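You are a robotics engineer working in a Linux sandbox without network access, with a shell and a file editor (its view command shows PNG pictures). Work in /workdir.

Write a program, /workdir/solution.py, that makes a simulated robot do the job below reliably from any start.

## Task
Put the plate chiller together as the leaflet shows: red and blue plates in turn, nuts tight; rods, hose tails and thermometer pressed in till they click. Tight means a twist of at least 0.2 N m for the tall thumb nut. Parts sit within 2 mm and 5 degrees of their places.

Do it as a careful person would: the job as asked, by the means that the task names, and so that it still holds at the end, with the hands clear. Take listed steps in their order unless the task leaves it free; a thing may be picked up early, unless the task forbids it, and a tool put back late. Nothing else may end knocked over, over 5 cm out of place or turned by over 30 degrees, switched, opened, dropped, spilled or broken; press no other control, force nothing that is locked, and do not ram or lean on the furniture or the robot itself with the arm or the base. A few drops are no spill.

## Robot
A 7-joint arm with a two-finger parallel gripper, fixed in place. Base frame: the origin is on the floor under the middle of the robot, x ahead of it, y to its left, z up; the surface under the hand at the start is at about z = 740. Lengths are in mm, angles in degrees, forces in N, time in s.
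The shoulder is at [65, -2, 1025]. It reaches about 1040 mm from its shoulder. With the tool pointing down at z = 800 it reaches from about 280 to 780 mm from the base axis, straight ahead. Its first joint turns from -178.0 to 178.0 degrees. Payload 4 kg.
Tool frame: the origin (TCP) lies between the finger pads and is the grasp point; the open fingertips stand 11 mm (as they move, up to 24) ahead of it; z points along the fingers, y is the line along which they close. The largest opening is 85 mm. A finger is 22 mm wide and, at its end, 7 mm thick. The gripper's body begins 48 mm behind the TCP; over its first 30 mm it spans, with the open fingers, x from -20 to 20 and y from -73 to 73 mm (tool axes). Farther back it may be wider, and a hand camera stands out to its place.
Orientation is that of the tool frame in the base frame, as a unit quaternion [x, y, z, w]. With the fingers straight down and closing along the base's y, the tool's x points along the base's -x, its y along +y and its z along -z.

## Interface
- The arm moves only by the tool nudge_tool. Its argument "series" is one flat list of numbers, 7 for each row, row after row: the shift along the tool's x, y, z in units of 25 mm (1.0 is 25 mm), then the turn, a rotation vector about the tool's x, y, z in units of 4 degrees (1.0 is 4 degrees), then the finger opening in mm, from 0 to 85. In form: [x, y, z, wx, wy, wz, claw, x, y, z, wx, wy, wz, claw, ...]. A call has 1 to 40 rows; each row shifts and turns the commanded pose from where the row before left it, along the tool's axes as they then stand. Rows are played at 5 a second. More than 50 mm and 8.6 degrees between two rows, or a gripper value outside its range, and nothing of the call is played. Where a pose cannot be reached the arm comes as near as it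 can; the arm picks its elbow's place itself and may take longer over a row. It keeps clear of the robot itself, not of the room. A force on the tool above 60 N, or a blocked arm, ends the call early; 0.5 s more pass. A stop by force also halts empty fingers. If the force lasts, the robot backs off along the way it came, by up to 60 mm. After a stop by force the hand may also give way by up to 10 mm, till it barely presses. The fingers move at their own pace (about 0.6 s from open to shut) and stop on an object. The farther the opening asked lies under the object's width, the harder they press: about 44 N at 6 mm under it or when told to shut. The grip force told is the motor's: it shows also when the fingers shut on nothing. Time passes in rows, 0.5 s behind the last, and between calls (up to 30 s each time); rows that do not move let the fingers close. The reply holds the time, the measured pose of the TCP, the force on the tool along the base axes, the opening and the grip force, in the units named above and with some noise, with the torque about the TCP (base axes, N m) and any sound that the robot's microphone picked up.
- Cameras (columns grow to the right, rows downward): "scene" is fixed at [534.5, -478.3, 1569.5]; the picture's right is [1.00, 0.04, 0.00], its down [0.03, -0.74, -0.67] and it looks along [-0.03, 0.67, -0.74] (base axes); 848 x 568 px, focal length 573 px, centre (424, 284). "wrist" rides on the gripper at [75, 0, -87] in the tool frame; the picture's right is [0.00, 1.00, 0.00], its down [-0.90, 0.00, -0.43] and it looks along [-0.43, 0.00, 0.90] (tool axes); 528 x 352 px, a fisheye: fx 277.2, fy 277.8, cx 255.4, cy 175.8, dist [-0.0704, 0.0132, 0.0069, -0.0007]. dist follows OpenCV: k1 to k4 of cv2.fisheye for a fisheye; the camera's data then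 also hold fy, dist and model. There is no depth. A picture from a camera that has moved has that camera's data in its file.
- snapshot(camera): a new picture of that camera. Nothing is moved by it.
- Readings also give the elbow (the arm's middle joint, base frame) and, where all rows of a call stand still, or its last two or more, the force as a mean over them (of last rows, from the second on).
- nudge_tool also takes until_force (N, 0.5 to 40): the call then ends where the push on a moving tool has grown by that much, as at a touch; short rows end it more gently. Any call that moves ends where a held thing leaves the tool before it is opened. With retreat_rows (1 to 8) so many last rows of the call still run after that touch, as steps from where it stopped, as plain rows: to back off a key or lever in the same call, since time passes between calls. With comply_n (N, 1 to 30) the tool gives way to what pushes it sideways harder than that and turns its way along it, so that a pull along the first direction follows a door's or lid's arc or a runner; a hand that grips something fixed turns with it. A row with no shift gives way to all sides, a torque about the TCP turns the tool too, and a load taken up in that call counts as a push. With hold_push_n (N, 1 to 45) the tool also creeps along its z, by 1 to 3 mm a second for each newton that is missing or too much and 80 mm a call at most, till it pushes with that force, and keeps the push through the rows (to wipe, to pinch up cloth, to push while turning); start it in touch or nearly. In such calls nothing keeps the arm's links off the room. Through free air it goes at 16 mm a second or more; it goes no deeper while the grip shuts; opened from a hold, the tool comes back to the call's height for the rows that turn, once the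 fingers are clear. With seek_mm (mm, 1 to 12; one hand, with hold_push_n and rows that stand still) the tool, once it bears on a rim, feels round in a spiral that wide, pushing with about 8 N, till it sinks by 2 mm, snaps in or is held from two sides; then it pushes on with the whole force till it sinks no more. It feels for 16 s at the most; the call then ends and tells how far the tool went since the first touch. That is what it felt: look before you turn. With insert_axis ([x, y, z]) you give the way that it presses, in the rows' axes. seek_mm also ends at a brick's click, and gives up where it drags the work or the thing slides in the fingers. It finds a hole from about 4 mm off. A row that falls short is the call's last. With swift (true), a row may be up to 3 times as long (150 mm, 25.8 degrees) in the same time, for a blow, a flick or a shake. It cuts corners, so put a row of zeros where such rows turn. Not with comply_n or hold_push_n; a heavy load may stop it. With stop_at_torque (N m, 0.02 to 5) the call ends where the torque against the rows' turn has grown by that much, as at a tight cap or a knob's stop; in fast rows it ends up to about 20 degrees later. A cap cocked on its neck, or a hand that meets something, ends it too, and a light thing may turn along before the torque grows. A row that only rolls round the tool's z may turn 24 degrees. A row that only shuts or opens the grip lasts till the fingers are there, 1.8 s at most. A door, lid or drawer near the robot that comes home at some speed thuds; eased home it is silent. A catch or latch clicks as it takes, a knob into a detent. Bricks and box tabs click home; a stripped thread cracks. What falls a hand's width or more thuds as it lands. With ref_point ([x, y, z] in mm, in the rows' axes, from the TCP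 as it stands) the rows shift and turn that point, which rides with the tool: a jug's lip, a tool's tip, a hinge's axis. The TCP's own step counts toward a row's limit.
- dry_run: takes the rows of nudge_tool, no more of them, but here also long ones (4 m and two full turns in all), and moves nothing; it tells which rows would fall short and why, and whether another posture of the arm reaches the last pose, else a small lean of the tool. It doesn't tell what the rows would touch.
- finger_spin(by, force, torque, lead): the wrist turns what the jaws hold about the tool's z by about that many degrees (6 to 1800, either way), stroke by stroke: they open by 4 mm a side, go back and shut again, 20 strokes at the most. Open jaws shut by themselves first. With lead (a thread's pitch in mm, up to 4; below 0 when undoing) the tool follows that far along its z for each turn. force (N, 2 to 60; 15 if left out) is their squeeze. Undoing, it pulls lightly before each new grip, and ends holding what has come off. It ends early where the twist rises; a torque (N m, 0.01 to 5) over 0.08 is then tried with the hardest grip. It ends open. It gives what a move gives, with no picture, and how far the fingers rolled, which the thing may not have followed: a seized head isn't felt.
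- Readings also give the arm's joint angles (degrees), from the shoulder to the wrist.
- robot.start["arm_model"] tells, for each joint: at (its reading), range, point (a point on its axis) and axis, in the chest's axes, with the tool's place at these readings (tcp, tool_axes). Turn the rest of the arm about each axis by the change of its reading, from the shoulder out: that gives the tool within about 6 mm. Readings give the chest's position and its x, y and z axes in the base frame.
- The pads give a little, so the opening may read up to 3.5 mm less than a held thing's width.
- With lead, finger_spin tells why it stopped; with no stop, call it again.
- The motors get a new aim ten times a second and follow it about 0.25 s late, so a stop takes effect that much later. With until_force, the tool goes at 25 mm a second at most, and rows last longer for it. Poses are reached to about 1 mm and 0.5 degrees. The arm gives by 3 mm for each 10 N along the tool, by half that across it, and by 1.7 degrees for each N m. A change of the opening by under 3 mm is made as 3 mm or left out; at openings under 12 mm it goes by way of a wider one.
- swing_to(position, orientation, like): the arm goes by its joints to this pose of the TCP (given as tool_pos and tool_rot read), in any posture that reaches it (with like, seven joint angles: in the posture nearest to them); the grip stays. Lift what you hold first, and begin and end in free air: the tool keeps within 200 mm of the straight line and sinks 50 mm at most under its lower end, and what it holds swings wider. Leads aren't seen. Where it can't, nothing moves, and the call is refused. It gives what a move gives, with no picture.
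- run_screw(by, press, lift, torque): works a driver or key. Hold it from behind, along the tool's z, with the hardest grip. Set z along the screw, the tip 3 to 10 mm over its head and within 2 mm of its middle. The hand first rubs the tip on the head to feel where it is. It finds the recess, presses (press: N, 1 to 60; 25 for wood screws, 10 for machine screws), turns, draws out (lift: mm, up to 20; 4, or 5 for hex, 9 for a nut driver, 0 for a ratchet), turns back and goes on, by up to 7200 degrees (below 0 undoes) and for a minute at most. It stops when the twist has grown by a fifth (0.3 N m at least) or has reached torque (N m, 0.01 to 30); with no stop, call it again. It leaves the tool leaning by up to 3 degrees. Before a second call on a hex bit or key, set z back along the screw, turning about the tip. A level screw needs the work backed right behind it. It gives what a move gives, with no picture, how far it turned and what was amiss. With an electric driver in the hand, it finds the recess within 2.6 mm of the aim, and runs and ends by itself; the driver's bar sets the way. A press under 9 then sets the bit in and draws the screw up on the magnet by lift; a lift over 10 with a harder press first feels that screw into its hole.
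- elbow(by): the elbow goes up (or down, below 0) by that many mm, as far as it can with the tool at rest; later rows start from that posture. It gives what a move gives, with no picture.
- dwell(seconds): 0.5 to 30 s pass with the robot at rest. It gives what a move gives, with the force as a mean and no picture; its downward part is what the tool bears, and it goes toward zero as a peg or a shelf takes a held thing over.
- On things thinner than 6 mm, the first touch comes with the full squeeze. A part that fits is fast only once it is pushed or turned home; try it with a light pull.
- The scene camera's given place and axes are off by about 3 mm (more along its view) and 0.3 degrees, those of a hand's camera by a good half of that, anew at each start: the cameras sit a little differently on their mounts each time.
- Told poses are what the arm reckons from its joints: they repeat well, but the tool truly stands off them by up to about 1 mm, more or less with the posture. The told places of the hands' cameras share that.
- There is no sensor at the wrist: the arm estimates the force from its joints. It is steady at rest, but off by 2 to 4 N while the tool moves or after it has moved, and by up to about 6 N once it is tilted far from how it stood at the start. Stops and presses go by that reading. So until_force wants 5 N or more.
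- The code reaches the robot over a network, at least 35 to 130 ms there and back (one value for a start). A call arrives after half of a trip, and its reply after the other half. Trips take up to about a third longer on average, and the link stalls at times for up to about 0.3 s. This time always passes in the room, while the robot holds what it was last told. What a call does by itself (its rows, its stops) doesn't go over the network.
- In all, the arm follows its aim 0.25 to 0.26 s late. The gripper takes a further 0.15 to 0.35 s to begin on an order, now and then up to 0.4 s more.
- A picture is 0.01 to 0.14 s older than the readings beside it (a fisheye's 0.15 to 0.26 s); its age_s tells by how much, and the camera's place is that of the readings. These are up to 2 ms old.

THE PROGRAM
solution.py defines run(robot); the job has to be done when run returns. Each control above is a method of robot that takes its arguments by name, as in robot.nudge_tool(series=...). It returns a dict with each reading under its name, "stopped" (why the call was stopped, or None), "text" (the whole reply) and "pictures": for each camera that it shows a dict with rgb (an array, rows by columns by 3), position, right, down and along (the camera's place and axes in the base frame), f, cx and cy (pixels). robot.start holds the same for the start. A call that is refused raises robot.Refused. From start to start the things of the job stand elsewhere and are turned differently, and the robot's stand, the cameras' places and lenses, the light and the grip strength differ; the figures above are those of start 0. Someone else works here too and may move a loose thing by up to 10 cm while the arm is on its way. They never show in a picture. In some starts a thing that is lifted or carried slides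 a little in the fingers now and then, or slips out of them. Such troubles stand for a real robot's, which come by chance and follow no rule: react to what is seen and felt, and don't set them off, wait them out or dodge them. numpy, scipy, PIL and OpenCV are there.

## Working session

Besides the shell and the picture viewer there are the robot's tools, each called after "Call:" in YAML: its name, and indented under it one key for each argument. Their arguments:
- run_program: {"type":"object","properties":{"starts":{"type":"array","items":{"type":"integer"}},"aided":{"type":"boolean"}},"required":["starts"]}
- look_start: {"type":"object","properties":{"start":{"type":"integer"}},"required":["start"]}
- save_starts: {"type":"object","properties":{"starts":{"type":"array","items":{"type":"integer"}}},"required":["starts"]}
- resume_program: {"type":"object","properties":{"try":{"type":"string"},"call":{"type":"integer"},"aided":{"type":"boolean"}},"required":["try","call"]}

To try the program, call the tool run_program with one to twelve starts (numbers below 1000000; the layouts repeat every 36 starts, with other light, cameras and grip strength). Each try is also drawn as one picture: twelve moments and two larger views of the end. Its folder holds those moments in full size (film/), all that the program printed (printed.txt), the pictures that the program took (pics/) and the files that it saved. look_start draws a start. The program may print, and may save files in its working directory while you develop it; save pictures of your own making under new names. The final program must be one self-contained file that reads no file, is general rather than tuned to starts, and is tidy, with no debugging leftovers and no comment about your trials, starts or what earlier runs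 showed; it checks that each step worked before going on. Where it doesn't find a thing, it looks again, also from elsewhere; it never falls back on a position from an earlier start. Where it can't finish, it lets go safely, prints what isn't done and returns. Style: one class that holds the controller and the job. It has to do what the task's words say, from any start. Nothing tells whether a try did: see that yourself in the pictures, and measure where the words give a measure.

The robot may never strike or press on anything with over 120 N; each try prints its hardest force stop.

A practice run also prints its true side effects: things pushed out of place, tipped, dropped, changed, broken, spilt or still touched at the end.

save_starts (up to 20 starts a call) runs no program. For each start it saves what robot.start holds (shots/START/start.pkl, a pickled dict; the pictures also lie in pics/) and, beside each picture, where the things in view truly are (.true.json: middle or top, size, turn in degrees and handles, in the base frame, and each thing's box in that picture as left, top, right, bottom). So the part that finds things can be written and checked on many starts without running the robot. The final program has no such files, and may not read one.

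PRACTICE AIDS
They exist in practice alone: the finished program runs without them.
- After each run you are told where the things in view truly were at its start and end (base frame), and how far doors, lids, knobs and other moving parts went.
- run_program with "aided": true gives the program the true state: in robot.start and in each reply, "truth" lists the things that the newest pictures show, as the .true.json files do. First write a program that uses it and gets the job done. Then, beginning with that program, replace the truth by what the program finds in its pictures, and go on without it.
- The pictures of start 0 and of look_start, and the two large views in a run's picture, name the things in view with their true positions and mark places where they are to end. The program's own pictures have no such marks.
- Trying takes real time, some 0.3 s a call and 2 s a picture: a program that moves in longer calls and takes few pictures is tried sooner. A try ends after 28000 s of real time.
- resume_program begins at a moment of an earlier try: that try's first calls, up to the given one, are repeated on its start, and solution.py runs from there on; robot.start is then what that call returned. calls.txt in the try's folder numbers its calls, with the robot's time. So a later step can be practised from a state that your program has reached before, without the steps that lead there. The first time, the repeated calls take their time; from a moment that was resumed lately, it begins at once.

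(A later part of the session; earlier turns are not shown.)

View /workdir/v/a.png

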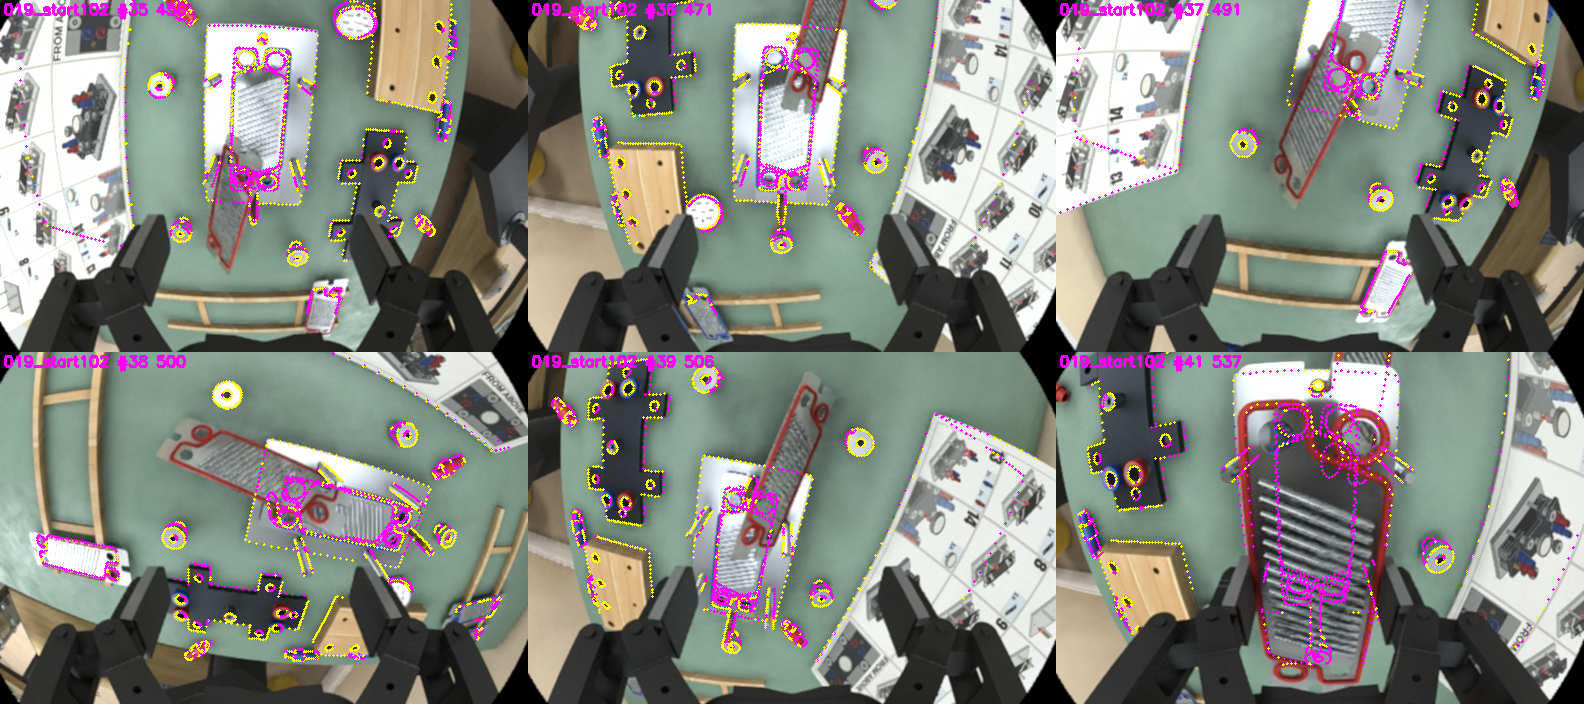

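```bash
cd /workdir/dev; wc -l src/*.py; cat src/10_head.py src/20_init.py
```

```text
   379 src/10_head.py
   238 src/20_init.py
   308 src/30_see.py
   304 src/40_look.py
   329 src/50_grip.py
   305 src/60_job.py
  1863 total
"""Puts the plate chiller together: rods, gasket plates, pressure plate, nuts, hose tails, thermometer."""
from copy import copy
from functools import lru_cache
from itertools import islice, product
from types import SimpleNamespace

import cv2
import numpy as np
from scipy.ndimage import gaussian_filter, map_coordinates
from scipy.spatial.distance import cdist
from scipy.spatial.transform import Rotation

TABLE = 740.0
UP = np.array([0.0, 0.0, 1.0])
UPPER_ARM, FOREARM, WRIST_TO_TCP = 420.8, 314.4, 309.5
SHORTEST_SPAN, LONGEST_SPAN = 250.0, 726.0
CARRY_HEIGHT = 838.0
CAMERA_AT = np.array([75.0, 0.0, -88.0])

# The kit, in each part's own frame: mm, z up from its lower end. "cover" is the pressure plate,
# "foot" the sheet on which the leaflet stands.
ROD_HOLES = [(-84, 0), (84, 0)]
STUDS = [(-44, -42), (44, 42), (-44, 42), (44, -42)]
SOCKETS = {'red': [(-64, -14.5), (64, 14.5)], 'blue': [(-64, 14.5), (64, -14.5)]}
WIDE_HOLES = [(x, -29.5) for x in (-66, -22, 22, 66)]
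BLOCK_HOLES = {'rod': [(-66, 28.5, 14), (66, 28.5, 14)], 'thermometer': [(x, y, 8) for x, y in [(0, 28.5)] + WIDE_HOLES]}
RACK_PITCH, RACK_TOP = 86.0, TABLE + 14
KIT = [('cover', None, 1), ('base', None, 1), ('block', None, 1), ('plate', 'red', 4), ('plate', 'blue', 4), ('rod', None, 2),
       ('tail', 'red', 2), ('tail', 'blue', 2), ('thermometer', None, 1), ('nut', None, 4)]
PLATE_PITCH, THREAD_PITCH = 4.2, 1.25
# How deep the parts that click go into their holes.
ENTRY = {'rod': 11.5, 'tail': 12, 'thermometer': 17.5}
# Degrees of one stroke on a nut and till a nut meets the pressure plate; the twist that counts as tight.
STROKE, FREE_RUN, TIGHT = 216, 1400, 0.3
GASKET = [(-44, 26.2), (72, 26.2), (75.5, 23), (75.5, 7), (72, 3.8), (59, 2.5), (56.5, -1), (49, -23), (44, -26.2)]

# Boxes: x, y, half length, half width, bottom, top.
BOXES = {
    'base': [(0, 0, 100, 56, 0, 15)],
    'block': [(0, 0, 82, 48, 0, 26.3)],
    'plate': [(0, 0, 91, 28, 0, 2.3), (0, 0, 76.5, 27.5, 2.3, 4.2)],
    'cover': [(0, 0, 97, 28, 0, 10), (-44, 0, 13, 55, 0, 10), (44, 0, 13, 55, 0, 10)],
    'rack': [(x, 0, 6, 165, 0, 14) for x in (-50, 50)] + [(0, y, 44, 6, 0, 10) for y in (-86, 86)],
    'leaflet': [(0, 1.5, 213, 1.5, 0, 302)],
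    'foot': [(0, 98, 213, 100, 0, 1)],
}
# Round pieces: x, y, bottom, top, radius.
ROUNDS = {
    'base': [(x, y, 15, 83, 4) for x, y in STUDS],
    'cover': [(x, y, 10, 25, 10.5) for x, y in SOCKETS['red'] + SOCKETS['blue']] + [(0, 0, 10, 28, 7)],
    'rod': [(0, 0, 0, 11.5, 3), (0, 0, 11.5, 66, 4), (0, 0, 66, 71, 3.1), (0, 0, 71, 75, 2)],
    'nut': [(0, 0, 0, 17, 7), (0, 0, 17, 27, 12.7)],
    'tail': [(0, 0, 0, 12.5, 5.4), (0, 0, 12.5, 27.8, 8.9), (0, 0, 27.8, 50.8, 6.1)],
    'thermometer': [(0, 0, 0, 19.7, 2.25), (0, 0, 19.7, 29.8, 22.1)],
}
# Holes and painted circles: x, y, z, radius, the shade that is stronger inside.
CIRCLES = {
    'base': [(x, y, 15, 3.2, 'dark') for x, y in ROD_HOLES],
    'block': [(x, y, 26.3, 6.5, 'dark') for x, y in WIDE_HOLES],
    'cover': ([(x, y, 24, 6.6, 'dark') for x, y in SOCKETS['red'] + SOCKETS['blue']] + [(0, 0, 28, 7, 'any')]
              + [(x, y, 10, 4.9, 'any') for x, y in STUDS + ROD_HOLES]),
    'nut': [(0, 0, 27, 4.2, 'dark'), (0, 0, 0, 4.2, 'dark')],
    'tail': [(0, 0, 50.8, 4, 'dark'), (0, 0, 0, 3.5, 'dark')],
    'thermometer': [(0, 0, 29.8, 19.9, 'light')],
}
# How a part can lie: the tilt of its z, and the place along z that shows best from above.
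RESTS = {
    'base': [(0, 15)], 'block': [(0, 25)], 'cover': [(0, 8)], 'plate': [(0, 3)], 'rod': [(90, 37)],
    'nut': [(0, 27), (72, 18), (90, 18), (180, 17)], 'tail': [(90, 25), (0, 25), (180, 25)],
    'thermometer': [(42.6, 28), (180, 20)],
}
# Least score of the shape seen from above, and least share of its lines, for a part to count as seen.
LEAST_SCORE = {'base': 0.4, 'block': 0.4, 'cover': 0.45, 'plate': 0.2, 'rod': 0.2, 'nut': 0.3, 'tail': 0.5, 'thermometer': 0.3}
LEAST_MATCH = {'base': 0.35, 'block': 0.35, 'cover': 0.35, 'plate': 0.33, 'rod': 0.31, 'nut': 0.33, 'tail': 0.33,
               'thermometer': 0.33}
# Gripped along its z: the width there, the deepest and the shallowest place for the fingertips, the most slant.
END_GRIPS = {'rod': (8, 39, 51, 0), 'plate': (56, -11.5, 2.5, 0), 'cover': (14, 11.5, 17.5, 16), 'nut': (25.5, 3, 21, 16),
             'tail': (13, 29, 37, 0), 'thermometer': (44, 10, 22, 16)}
# Gripped from aside: the width and the place along z, the best first.
SIDE_GRIPS = {'rod': [(8, 34), (8, 50), (8, 16)], 'nut': [(25.5, 22), (14, 5)], 'tail': [(18, 21), (13, 42), (12.4, 0)],
              'thermometer': [(44, 23.5)]}
# Tilts at which a part may be set down to be gripped anew, the most helpful first.
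SET_DOWN_TILTS = {'rod': (90,), 'nut': (0, 85), 'tail': (0, 90), 'thermometer': (42.6, 70)}
# How far a held part may be from where it is thought: along and about x, y and z.
HOLD_DOUBT = {'rod': (1, 1, 2, 2, 2, 0), 'plate': (1, 1, 3, 1.5, 1.5, 0.5), 'cover': (1, 1, 3, 1, 1, 1.5),
              'nut': (0.3, 0.3, 2, 0, 0, 0), 'tail': (0.3, 0.3, 2, 0, 0, 0), 'thermometer': (2, 2, 3, 1, 1, 0)}
NAMES = {'rod': 'guide rod', 'plate': 'gasket plate', 'cover': 'pressure plate', 'nut': 'thumb nut', 'tail': 'hose tail'}
SHADES = {'base': 'grey', 'block': 'wood', 'cover': 'grey', 'rod': 'wood', 'nut': 'grey', 'thermometer': 'grey'}
# The shade that gives a lost part away, where it is not the part's colour; the things that show the same shade, and those
# on which a finer test tells the two apart.
TINTS = {'rod': 'wood', 'cover': 'red', 'nut': 'grey', 'thermometer': 'grey'}
ALIKE = {'red': ('leaflet', 'cover'), 'blue': ('leaflet', 'cover'), 'wood': ('leaflet', 'rod'),
         'grey': ('leaflet', 'foot', 'cover', 'base', 'plate', 'rod', 'nut', 'thermometer')}
SIMILAR = {'red': ('cover',), 'blue': ('cover',), 'grey': ('cover',), 'wood': ('block', 'rack')}
BLIND, PLAIN, SIMILAR_GROUND = 0, 1, 2


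def turn(vector):
    """Rotation matrix of a rotation vector in degrees."""
    return cv2.Rodrigues(np.radians(np.asarray(vector, float)))[0]


def turn_vector(matrix):
    """Rotation vector, in degrees, of a rotation matrix."""
    return np.degrees(Rotation.from_matrix(matrix).as_rotvec())


def lean_of(axes):
    """Rotation vector by which a tool with these axes leans away from pointing straight down."""
    return unit(np.cross(-UP, axes[:, 2])) * angle_between(-UP, axes[:, 2])


def yawed(angle):
    return turn([0, 0, angle])


def heading(vector):
    return np.degrees(np.arctan2(vector[1], vector[0]))


def wrap(angle, period=360.0):
    return (angle + period / 2) % period - period / 2


def unit(vector):
    return vector / (np.linalg.norm(vector, axis=-1, keepdims=True) + 1e-9)


def angle_between(a, b):
    return np.degrees(np.arccos(np.clip(unit(a) @ unit(b), -1, 1)))


def level_distance(a, b):
    return np.hypot(a[0] - b[0], a[1] - b[1])


def facing(yaw, tilt=0.0):
    """Tool axes: fingers down, camera side towards yaw, fingers leaning that way by tilt."""
    return yawed(yaw) @ np.diag([1.0, -1.0, -1.0]) @ turn([0, tilt, 0])


def fingertip(opening):
    """How far the fingertips stand ahead of the TCP."""
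    return np.sqrt(57.15 ** 2 - (opening / 2 - 5.5) ** 2) - 32.85


def thing(kind, pos, axes, colour=None):
    return SimpleNamespace(kind=kind, pos=np.array(pos, float), axes=axes, colour=colour, fixed=False, seen=True,
                           stays=False, match=0.0, score=0.0, misses=0, searches=0, screwed=0.0)


def point_of(part, *local):
    return part.pos + part.axes @ np.array(local, float)


def slant_in(tool, part):
    """The angle, about the line along which the fingers close, from the fingers to the part's z."""
    x, _, z = part.axes[:, 2] @ tool
    return np.degrees(np.arctan2(x, z))


def name_of(kind, colour=None):
    return ' '.join(filter(None, [colour, NAMES.get(kind, kind)]))


def box_points(low, high, spacing):
    """Points on the faces of a box."""
    grid = np.array(list(product(*(np.linspace(a, b, 2 + int(abs(b - a) / spacing)) for a, b in zip(low, high)))))
    return grid[((grid == grid.min(0)) | (grid == grid.max(0))).any(1)]


def plane(window, height, cell):
    x, y = np.meshgrid(np.arange(window[0], window[2], cell), np.arange(window[1], window[3], cell))
    return np.stack([x, y, np.full_like(x, height)], -1)


def around(place, half):
    return np.r_[place[:2] - half, place[:2] + half]


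def circle_points(x, y, z, radius, count):
    angle = np.linspace(0, 2 * np.pi, count, endpoint=False)
    return np.stack([x + radius * np.cos(angle), y + radius * np.sin(angle), np.full(count, float(z))], 1)


@lru_cache(None)
def pieces(kind):
    """Surface points of each convex piece of a part."""
    boxes = [box_points((x - a, y - b, low), (x + a, y + b, high), 12) for x, y, a, b, low, high in BOXES.get(kind, [])]
    return boxes + [np.concatenate([circle_points(x, y, z, r, 16) for z in np.linspace(low, high, 4)])
                    for x, y, low, high, r in ROUNDS.get(kind, [])]


def surface(part):
    return np.concatenate(pieces(part.kind)) @ part.axes.T + part.pos


def middle(kind):
    points = np.concatenate(pieces(kind))
    return (points.min(0) + points.max(0)) / 2


def centre(part):
    return point_of(part, *middle(part.kind))


def spaced(finds, order):
    """The finds in that order, without those at the place of an earlier one."""
    result = []
    for find in sorted(finds, key=order):
        if all(level_distance(centre(find), centre(other)) > (50 if find.kind in BOXES else 18) for other in result):
            result.append(find)
    return result


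def is_certain(find):
    return find.score > 0.33 or find.score > 0.18 and find.match > 0.45


def resting(kind, place, axes, support, colour=None, anchor=None):
    """A part with its middle (or the anchor on its z) over the place and its lowest point on the support's height."""
    part = thing(kind, np.r_[place[:2], 0] - axes @ (middle(kind) if anchor is None else anchor * UP), axes, colour)
    part.pos[2] += support - surface(part)[:, 2].min()
    return part


def at_rest(part):
    """The pose that a part takes when it is let go just over the table."""
    tilt = min((rest[0] for rest in RESTS[part.kind]), key=lambda rest: abs(rest - angle_between(part.axes[:, 2], UP)))
    return resting(part.kind, centre(part), yawed(heading(part.axes[:, 2])) @ turn([0, tilt, 0]), TABLE, part.colour)


def gap(points, part):
    """Distance of each point from the part, below zero inside it."""
    x, y, z = np.moveaxis((points - part.pos) @ part.axes, -1, 0)
    result = np.full(x.shape, np.inf)
    for cx, cy, a, b, low, high in BOXES.get(part.kind, []):
        result = np.minimum(result, np.maximum.reduce([abs(x - cx) - a, abs(y - cy) - b, low - z, z - high]))
    for cx, cy, low, high, r in ROUNDS.get(part.kind, []):
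        result = np.minimum(result, np.maximum.reduce([np.hypot(x - cx, y - cy) - r, low - z, z - high]))
    return result


@lru_cache(None)
def hand_pieces(opening):
    """Surface points of fingers, links, body, camera and wrist in the tool frame."""
    side, tip = opening / 2, fingertip(opening)
    links = [(11, 3.6, (side + 3.6, tip - 3.6), (side + 3.6, tip - 34)),
             (13.5, 6.5, (side + 9, tip - 40), (side + 25.5, tip - 51)),
             (19.5, 6, (side + 7.5, tip - 44.5), (13.2, -77.5)),
             (12, 6, (side + 25.5, tip - 51), (60, -65 - 0.28 * opening))]
    result = []
    for (width, radius, start, end), sign in product(links, (-1, 1)):
        span = np.subtract(end, start)
        bar = box_points((-width, -radius, -radius), (width, np.linalg.norm(span) + radius, radius), 7)
        result.append((bar @ turn([heading(span), 0, 0]).T + [0, *start]) * [1, sign, 1])
    body = [((-30, -38, -80), (30, 38, -63)), ((-38, -40, -150), (38, 40, -80)), ((-56, -20, -122), (-38, 20, -80)),
            ((-45, -45, -320), (70, 45, -150))]
    camera = box_points((-30, -17, -32), (15, 17, 0), 15) @ turn([0, -25.5, 0]).T + CAMERA_AT
    return result + [box_points(low, high, 18) for low, high in body] + [camera]


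def hand_points(pos, axes, opening):
    return np.concatenate(hand_pieces(round(opening))) @ axes.T + pos


def camera_pose(view, mount):
    """The camera's place and axes: as told, put right by how it really sits on its mount."""
    return view.eye + view.lens @ mount[:3], view.lens @ turn(mount[3:])


def project(view, mount, points):
    """Pixel (column, row) of each point in a picture of the wrist's fisheye."""
    eye, axes = camera_pose(view, mount)
    x, y, z = np.moveaxis((points - eye) @ axes, -1, 0)
    radius = np.hypot(x, y) + 1e-9
    angle = np.arctan2(radius, z)
    bent = angle * np.polyval([*view.dist[::-1], 1], np.minimum(angle, 1.2) ** 2) / radius
    return np.stack([view.cx + view.fx * bent * x, view.cy + view.fy * bent * y], -1)


def sample(image, pixels, outside=0.0):
    return map_coordinates(image, [pixels[..., 1], pixels[..., 0]], order=1, cval=outside)


def shades(rgb, table):
    """How much each pixel looks like each material, judged against the table's colour."""
    tone = np.log(cv2.GaussianBlur(rgb.astype(np.float32), (0, 0), 0.7) + 8)
    u, v = tone[..., 0] - tone[..., 1] - table[0], tone[..., 2] - tone[..., 1] - table[1]
    solid = np.clip((np.hypot(u, v) - 0.03) / 0.11, 0, 1)
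    maps = {'red': (u + 1.2 * np.minimum(v - 0.1, 0) - 0.22) / 0.4, 'blue': (v - u - 0.1) / 0.4,
            'wood': np.minimum(-0.02 - v, u - 0.1) / 0.1, 'brass': np.minimum(-0.2 - v, 0.3 - abs(u - 0.35)) / 0.15,
            'table': 1 - solid, 'grey': np.minimum(solid, 2 - np.hypot(u - 0.14, v - 0.13) / 0.09)}
    maps = {name: np.clip(value, 0, 1).astype(np.float32) for name, value in maps.items()}
    light = np.exp(tone.mean(-1) - table[2])
    maps.update(light=light, dark=-light, redness=np.float32(u + np.minimum(v, 0)), blueness=np.float32(v - u),
                u=np.float32(u), v=np.float32(v))
    return maps


def outline(part, eye):
    """The part's lines that face the eye, in its own frame: points, directions, shade and whether it is a cord."""
    eye = (eye - part.pos) @ part.axes
    lines = []

    def straight(a, b, shade='any', cord=False):
        a, b = np.array(a, float), np.array(b, float)
        count = int(np.clip(np.linalg.norm(b - a) / 3, 2, 24))
        lines.append((a + np.outer((np.arange(count) + 0.5) / count, b - a), np.tile(unit(b - a), (count, 1)), shade, cord))

    def ring(x, y, z, radius, shade='any', cord=False):
        points = circle_points(x, y, z, radius, int(np.clip(2.5 * radius, 16, 40)))
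        lines.append((points, np.cross(UP, points - [x, y, z]) / radius * np.sign(eye[2] - z), shade, cord))

    if part.kind == 'plate':
        side = 1 if part.colour == 'red' else -1
        loop = [(turned * x, turned * side * y, 3.5) for turned in (1, -1) for x, y in GASKET]
< truncated lines 326-347 >
...high * UP)
        for z in {'base': [], 'rod': {0, 75} & {low, high}, 'thermometer': {low, high} if low else []}.get(part.kind, [low, high]):
            ring(x, y, z, radius)
    for circle in CIRCLES.get(part.kind, []):
        ring(*circle)
    return lines


@lru_cache(None)
def probes(kind, colour):
    """Points from a part's middle: where its tint shows, just beside that, and on its surface."""
    part, body = thing(kind, 0, np.eye(3), colour), np.concatenate(pieces(kind))
    cloud = np.random.default_rng(0).uniform(body.min(0) - 10, body.max(0) + 10, (6000, 3))
    if kind == 'plate':
        inside = np.concatenate([line[0] for line in outline(part, UP)])[::2]
    elif kind == 'cover':
        inside = np.concatenate([circle_points(x, y, z, 9, 16) for x, y in SOCKETS['red'] for z in (18, 24)])
    else:
        inside = cloud[gap(cloud, part) < 0]
    away = cdist(cloud, inside).min(1) if kind in BOXES else gap(cloud, part) + 3
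    beside = cloud[(away > 6) & (away < 11)]
    return [points - middle(kind) for points in (inside[:90], beside[:90], body[::1 + len(body) // 90])]


def stencil(part, cell):
    """Weights, seen from above, that score a shade inside the part's footprint against the rim around it."""
    half = int((np.abs(surface(part)[:, :2]).max() + 14) / cell)

    def drawn(points):
        return np.int32(np.round(16 * ((points @ part.axes.T + part.pos)[:, :2] / cell + half)))

    inside = np.zeros((2 * half + 1,) * 2, np.uint8)
    if part.kind == 'plate':
        for points, *_ in outline(part, part.pos + UP):
            cv2.polylines(inside, [drawn(points)], False, 1, max(1, round(4 / cell)), shift=4)
    else:
        for points in pieces(part.kind)[part.kind == 'thermometer':]:
            cv2.fillConvexPoly(inside, cv2.convexHull(drawn(points)), 1, shift=4)
    away = cv2.distanceTransform(1 - inside, cv2.DIST_L2, 3) * cell
    rim = (away > 2.5) & (away < 10)
    return np.float32(inside / inside.sum() - rim / rim.sum())


class ChillerAssembly:
    """The controller and the job. A step that goes amiss raises RuntimeError and is then tried again."""

    def __init__(self, robot):
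        self.robot = robot
        points = robot.start['arm_model']['point']
        self.shoulder = np.array(robot.start['chest position']) + [*points[0][:2], points[1][2]]
        self.mount = np.zeros(6)
        self.table_colour = self.table_outline = self.table_sector = None
        self.parts = []
        self.base = self.block = self.cover = self.seat = None
        self.held = self.held_at = self.held_axes = self.first_hold = None
        self.clicked = False
        self.failed_grips, self.idle_twists = [], []
        self.read(robot.start)
        self.aim, self.aim_axes, self.claw = self.pos, self.axes, 85.0

    # ---- Moving

    def read(self, reply):
        self.reply = reply
        self.pos = np.array(reply['tool_pos'], float)
        self.axes = Rotation.from_quat(reply['tool_rot']).as_matrix()
        self.joints = np.array(reply['joint angles'], float)
        self.opening = reply['opening']
        self.stopped = reply.get('stopped')
        self.clicked |= any(line.startswith('heard') and ('snap' in line or 'click' in line)
                            for line in reply.get('text', '').splitlines())
        if self.held is not None:
            self.held.pos, self.held.axes = self.pos + self.axes @ self.held_at, self.axes @ self.held_axes

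    def hold(self, part):
        """Notes how the part sits in the hand."""
        self.held, self.held_at, self.held_axes = part, (part.pos - self.pos) @ self.axes, self.axes.T @ part.axes

    def send(self, rows, **options):
        """Plays the rows; tells whether they ran to their end."""
        before = self.opening
        for first in range(0, len(rows), 40):
            self.read(self.robot.nudge_tool(series=[float(v) for row in rows[first:first + 40] for v in row], **options))
            if self.held is not None and ('left the tool' in (self.stopped or '') or self.opening < before - 4):
                lost, self.held = self.held, None
                lost.seen = False
                self.aim, self.aim_axes = self.pos, self.axes
                raise RuntimeError(f'the {name_of(lost.kind, lost.colour)} slipped out of the fingers')
            if self.stopped:
                return False
        return True

    def glide(self, poses, step=40.0, **options):
        """Goes through the poses in straight lines; tells whether it got to the last one unstopped."""
        rows, pos, axes = [], self.aim, self.aim_axes
        for next_pos, next_axes in poses:
            shift, twist = next_pos - pos, turn_vector(axes.T @ next_axes)
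            count = int(max(1, np.ceil(np.linalg.norm(shift) / step), np.ceil(np.linalg.norm(twist) / 8)))
            rows += [[*(shift @ axes @ turn(twist * i / count)) / count / 25, *twist / count / 4, self.claw]
                     for i in range(count)]
            pos, axes = next_pos, next_axes
        if self.send(rows, **options):
            self.aim, self.aim_axes = pos, axes
            if np.linalg.norm(self.pos - pos) < 4 and np.linalg.norm(turn_vector(self.axes.T @ axes)) < 1.5:
                return True
        elif len(poses) == 1 and 'line' in self.reply['text']:
            way = unit(pos - self.aim)
            self.aim = self.aim + way * ((self.pos - self.aim) @ way)
            return False
        self.aim, self.aim_axes = self.pos, self.axes
        return False

    def move(self, pos, axes=None, step=30.0):
        """Goes straight to a pose in free air; after a push it takes more than one go."""
        pose = np.array(pos, float), self.aim_axes if axes is None else axes
        for _ in range(4):
            if self.glide([pose], step):
                return
            if self.stopped:
                break
        raise RuntimeError('the hand did not get where it was sent')

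    def feel(self, pos, force=7.0, step=5.0, axes=None):
        """Goes straight towards a place, but no farther than a touch; tells how far it stayed from it."""
        way = unit(pos - self.aim)
        self.glide([(pos, self.aim_axes if axes is None else axes)], step, until_force=force)
        return (pos - self.pos) @ way

    def press(self, force, rows=8, **options):
        self.send([[0] * 6 + [self.claw]] * rows, hold_push_n=force, **options)
        self.aim, self.aim_axes = self.pos, self.axes

    def roll(self, angle, **options):
        """Turns the tool about its z, clockwise seen from behind; tells whether it got all the way."""
        count = int(np.ceil(abs(angle) / 24))
        ran = self.send([[0, 0, 0, 0, 0, angle / count / 4, self.claw]] * count, **options)
        self.aim_axes = self.aim_axes @ turn([0, 0, angle])
        if options or np.linalg.norm(turn_vector(self.axes.T @ self.aim_axes)) > 4:
            self.aim, self.aim_axes = self.pos, self.axes
        return ran

    def jaws(self, opening):
        self.held, self.claw = None, float(np.clip(opening, 0, 85))
        self.send([[0] * 6 + [self.claw]] * 2)

    def posture(self, pos, axes):
        """Joint angles that reach the pose with the elbow up and some room to spare, or None."""
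        wrist = pos - WRIST_TO_TCP * axes[:, 2] - self.shoulder
        span = np.linalg.norm(wrist)
        if not SHORTEST_SPAN <= span <= LONGEST_SPAN:
            return None
        bend = np.degrees(np.arccos((span ** 2 - UPPER_ARM ** 2 - FOREARM ** 2) / (2 * UPPER_ARM * FOREARM)))
        lean = angle_between(wrist, UP) - np.degrees(np.arccos((span ** 2 + UPPER_ARM ** 2 - FOREARM ** 2)
                                                               / (2 * UPPER_ARM * span)))
        hand = (yawed(heading(wrist)) @ turn([0, lean + bend, 0])).T @ axes
        joints = np.array([heading(wrist), lean, 0, bend, -heading(hand[:, 2]), angle_between(hand[:, 2], UP),
                           heading(hand[2])])
        if abs(joints[4]) > 90 and joints[5] < 35:
            joints[4:] = wrap(joints[4] + 180), -joints[5], wrap(joints[6] + 180)
        return joints if abs(joints[4]) < 140 and joints[5] < 112 and abs(joints[6]) < 155 else None

    def within_reach(self, pos, axes):
        """The nearest place on the same level that the arm's length allows."""
        wrist = pos - WRIST_TO_TCP * axes[:, 2] - self.shoulder
        out = np.hypot(*wrist[:2])
        nearest, farthest = (np.sqrt(max(span ** 2 - wrist[2] ** 2, 0)) for span in (SHORTEST_SPAN + 1, LONGEST_SPAN - 1))
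        return pos + unit(wrist * [1, 1, 0]) * (np.clip(out, nearest, farthest) - out)

    def eased(self, pos, axes):
        """The pose, drawn into reach and set more upright as far as the wrist needs."""
        for share in np.linspace(0, 1, 11):
            tool = turn(-share * lean_of(axes)) @ axes
            if self.posture(self.within_reach(pos, tool), tool) is not None:
                return self.within_reach(pos, tool), tool
        return self.within_reach(pos, axes), axes

    def rise(self, height=CARRY_HEIGHT + 25):
        self.move(*self.eased(np.r_[self.aim[:2], max(self.aim[2], height)], self.aim_axes), step=20)

    def room(self, pos, axes, opening, load=None, ignore=()):
        """The least gap from the hand, and a load given in the tool frame, to the things; below 0 at the table."""
        points = hand_points(pos, axes, opening)
        if points[:, 2].min() < TABLE + 1.2:
            return -1.0
        if load is not None:
            points = np.r_[points, load @ axes.T + pos]
        least = 100.0
        low = points[points[:, 2] < TABLE + 140]
        for part in self.parts:
            if part is self.held or any(part is other for other in ignore):
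                continue
            if part.kind == 'leaflet':
                least = min(least, gap(points, part).min() - 8)
            elif len(low) and level_distance(part.pos, pos) < (450 if part.kind in BOXES else 280):
                least = min(least, gap(low, part).min())
        return least

    def load(self):
        return None if self.held is None else (surface(self.held) - self.pos) @ self.axes

    def route(self, start, end, height, pull):
        """Poses on an arc round the arm's column at that height, drawn in by pull in the middle."""
        def described(pos, axes):
            wrist = pos - WRIST_TO_TCP * axes[:, 2] - self.shoulder
            own = yawed(-heading(wrist)) @ axes
            return np.array([heading(wrist), np.hypot(*wrist[:2]), pos[2], *lean_of(own),
                             heading(turn(-lean_of(own)) @ own[:, 0])])

        first, last = (described(*self.eased(np.r_[pos[:2], max(pos[2], height)], axes)) for pos, axes in (start, end))
        change = last - first
        count = int(max(2, np.linalg.norm(end[0] - start[0]) / 30, pull / 10, abs(change[0]) / 4, abs(change[6]) / 10,
                        np.linalg.norm(change[3:6]) / 7))
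        poses = []
        for share in np.linspace(0, 1, count + 1):
            azimuth, out, z, *lean, twist = first + share * change
            axes = yawed(azimuth) @ turn(lean) @ facing(twist)
            pos = self.shoulder + yawed(azimuth) @ [out - pull * np.sin(np.pi * share), 0, 0] + WRIST_TO_TCP * axes[:, 2]
            poses.append(self.eased(np.r_[pos[:2], z], axes))
        return poses

    def travel(self, pos, axes, claw=None, floor=CARRY_HEIGHT):
        """Up, round the column and down to a pose, with hand and load over the floor's height and clear of things."""
        if self.joints[1] < -30 or abs(self.joints[2]) > 25 or abs(self.joints[4]) > 110:
            raised = self.eased(np.r_[self.aim[:2], max(self.aim[2], TABLE + 160)], self.aim_axes)
            self.glide([raised], 20)
            self.swing(*raised)
        start, load = (self.aim, self.aim_axes), self.load()
        wide = self.opening if claw is None else max(self.opening, claw)
        body = np.concatenate(hand_pieces(round(wide)) + ([] if load is None else [load]))
        lowest = floor - min((body @ tool.T)[:, 2].min() for tool in (self.aim_axes, axes))
        for rise, pull in sorted(product(range(0, 300, 20), (0, 60, 120)), key=sum):
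            poses = self.route(start, (pos, axes), lowest + rise, pull)
            ends = min(self.room(*poses[0], wide, load), self.room(*poses[-1], wide, load))
            if all(self.room(*pose, wide, load) >= min(14, max(ends - 2, 4)) for pose in poses):
                break
        else:
            raise RuntimeError('there is no free way for the hand')
        if np.linalg.norm(poses[0][0] - self.aim) > 1 and claw is not None and claw != self.claw:
            self.move(*poses.pop(0))
        self.claw = self.claw if claw is None else float(np.clip(claw, 0, 85))
        poses += [(pos, axes)] * (1 + (np.linalg.norm(poses[-1][0] - pos) > 1))
        if not self.glide(poses):
            if self.stopped:
                raise RuntimeError('the hand met something on its way')
            above = self.eased(np.r_[pos[:2], max(pos[2], lowest + rise + 60)], axes)
            self.glide([self.eased(np.r_[self.aim[:2], max(self.aim[2], above[0][2])], self.aim_axes)])
            self.swing(*above)
            self.move(pos, axes)

    def tool_at(self, joints):
        upper = yawed(joints[0]) @ turn([0, joints[1], 0])
        fore = upper @ yawed(-joints[2]) @ turn([0, joints[3], 0])
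        axes = fore @ yawed(-joints[4]) @ turn([0, joints[5], 0]) @ yawed(180 - joints[6])
        return self.shoulder + UPPER_ARM * upper[:, 2] + FOREARM * fore[:, 2] + WRIST_TO_TCP * axes[:, 2], axes

    def swing_once(self, pos, axes, joints):
        """Goes to a pose by the joints, into the posture nearest to these; tells whether the robot took the order."""
        try:
            self.read(self.robot.swing_to(position=pos.tolist(), like=joints.tolist(),
                                          orientation=Rotation.from_matrix(axes).as_quat().tolist()))
        except self.robot.Refused:
            return False
        self.aim, self.aim_axes = (self.pos, self.axes) if self.stopped else (pos, axes)
        return True

    def swing(self, pos, axes):
        """Goes to a pose with the elbow up: in one swing, or else in short ones with the upper arm raised on the way."""
        joints = self.posture(pos, axes)
        if joints is None or self.swing_once(pos, axes, joints):
            return
        shares = np.linspace(0, 1, 5 + int(abs(joints - self.joints).max() / 40))[1:-1]
        for lift in range(10, 90, 10):
            steps = [self.joints + share * (joints - self.joints) - lift * np.eye(7)[1] for share in shares]
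            if all(self.room(*self.tool_at(step), 85, self.load()) > 50 and self.tool_at(step)[0][2] > TABLE + 200
                   for step in steps):
                for step in steps:
                    self.swing_once(*self.tool_at(step), step)
                self.swing_once(pos, axes, joints)
                return
```

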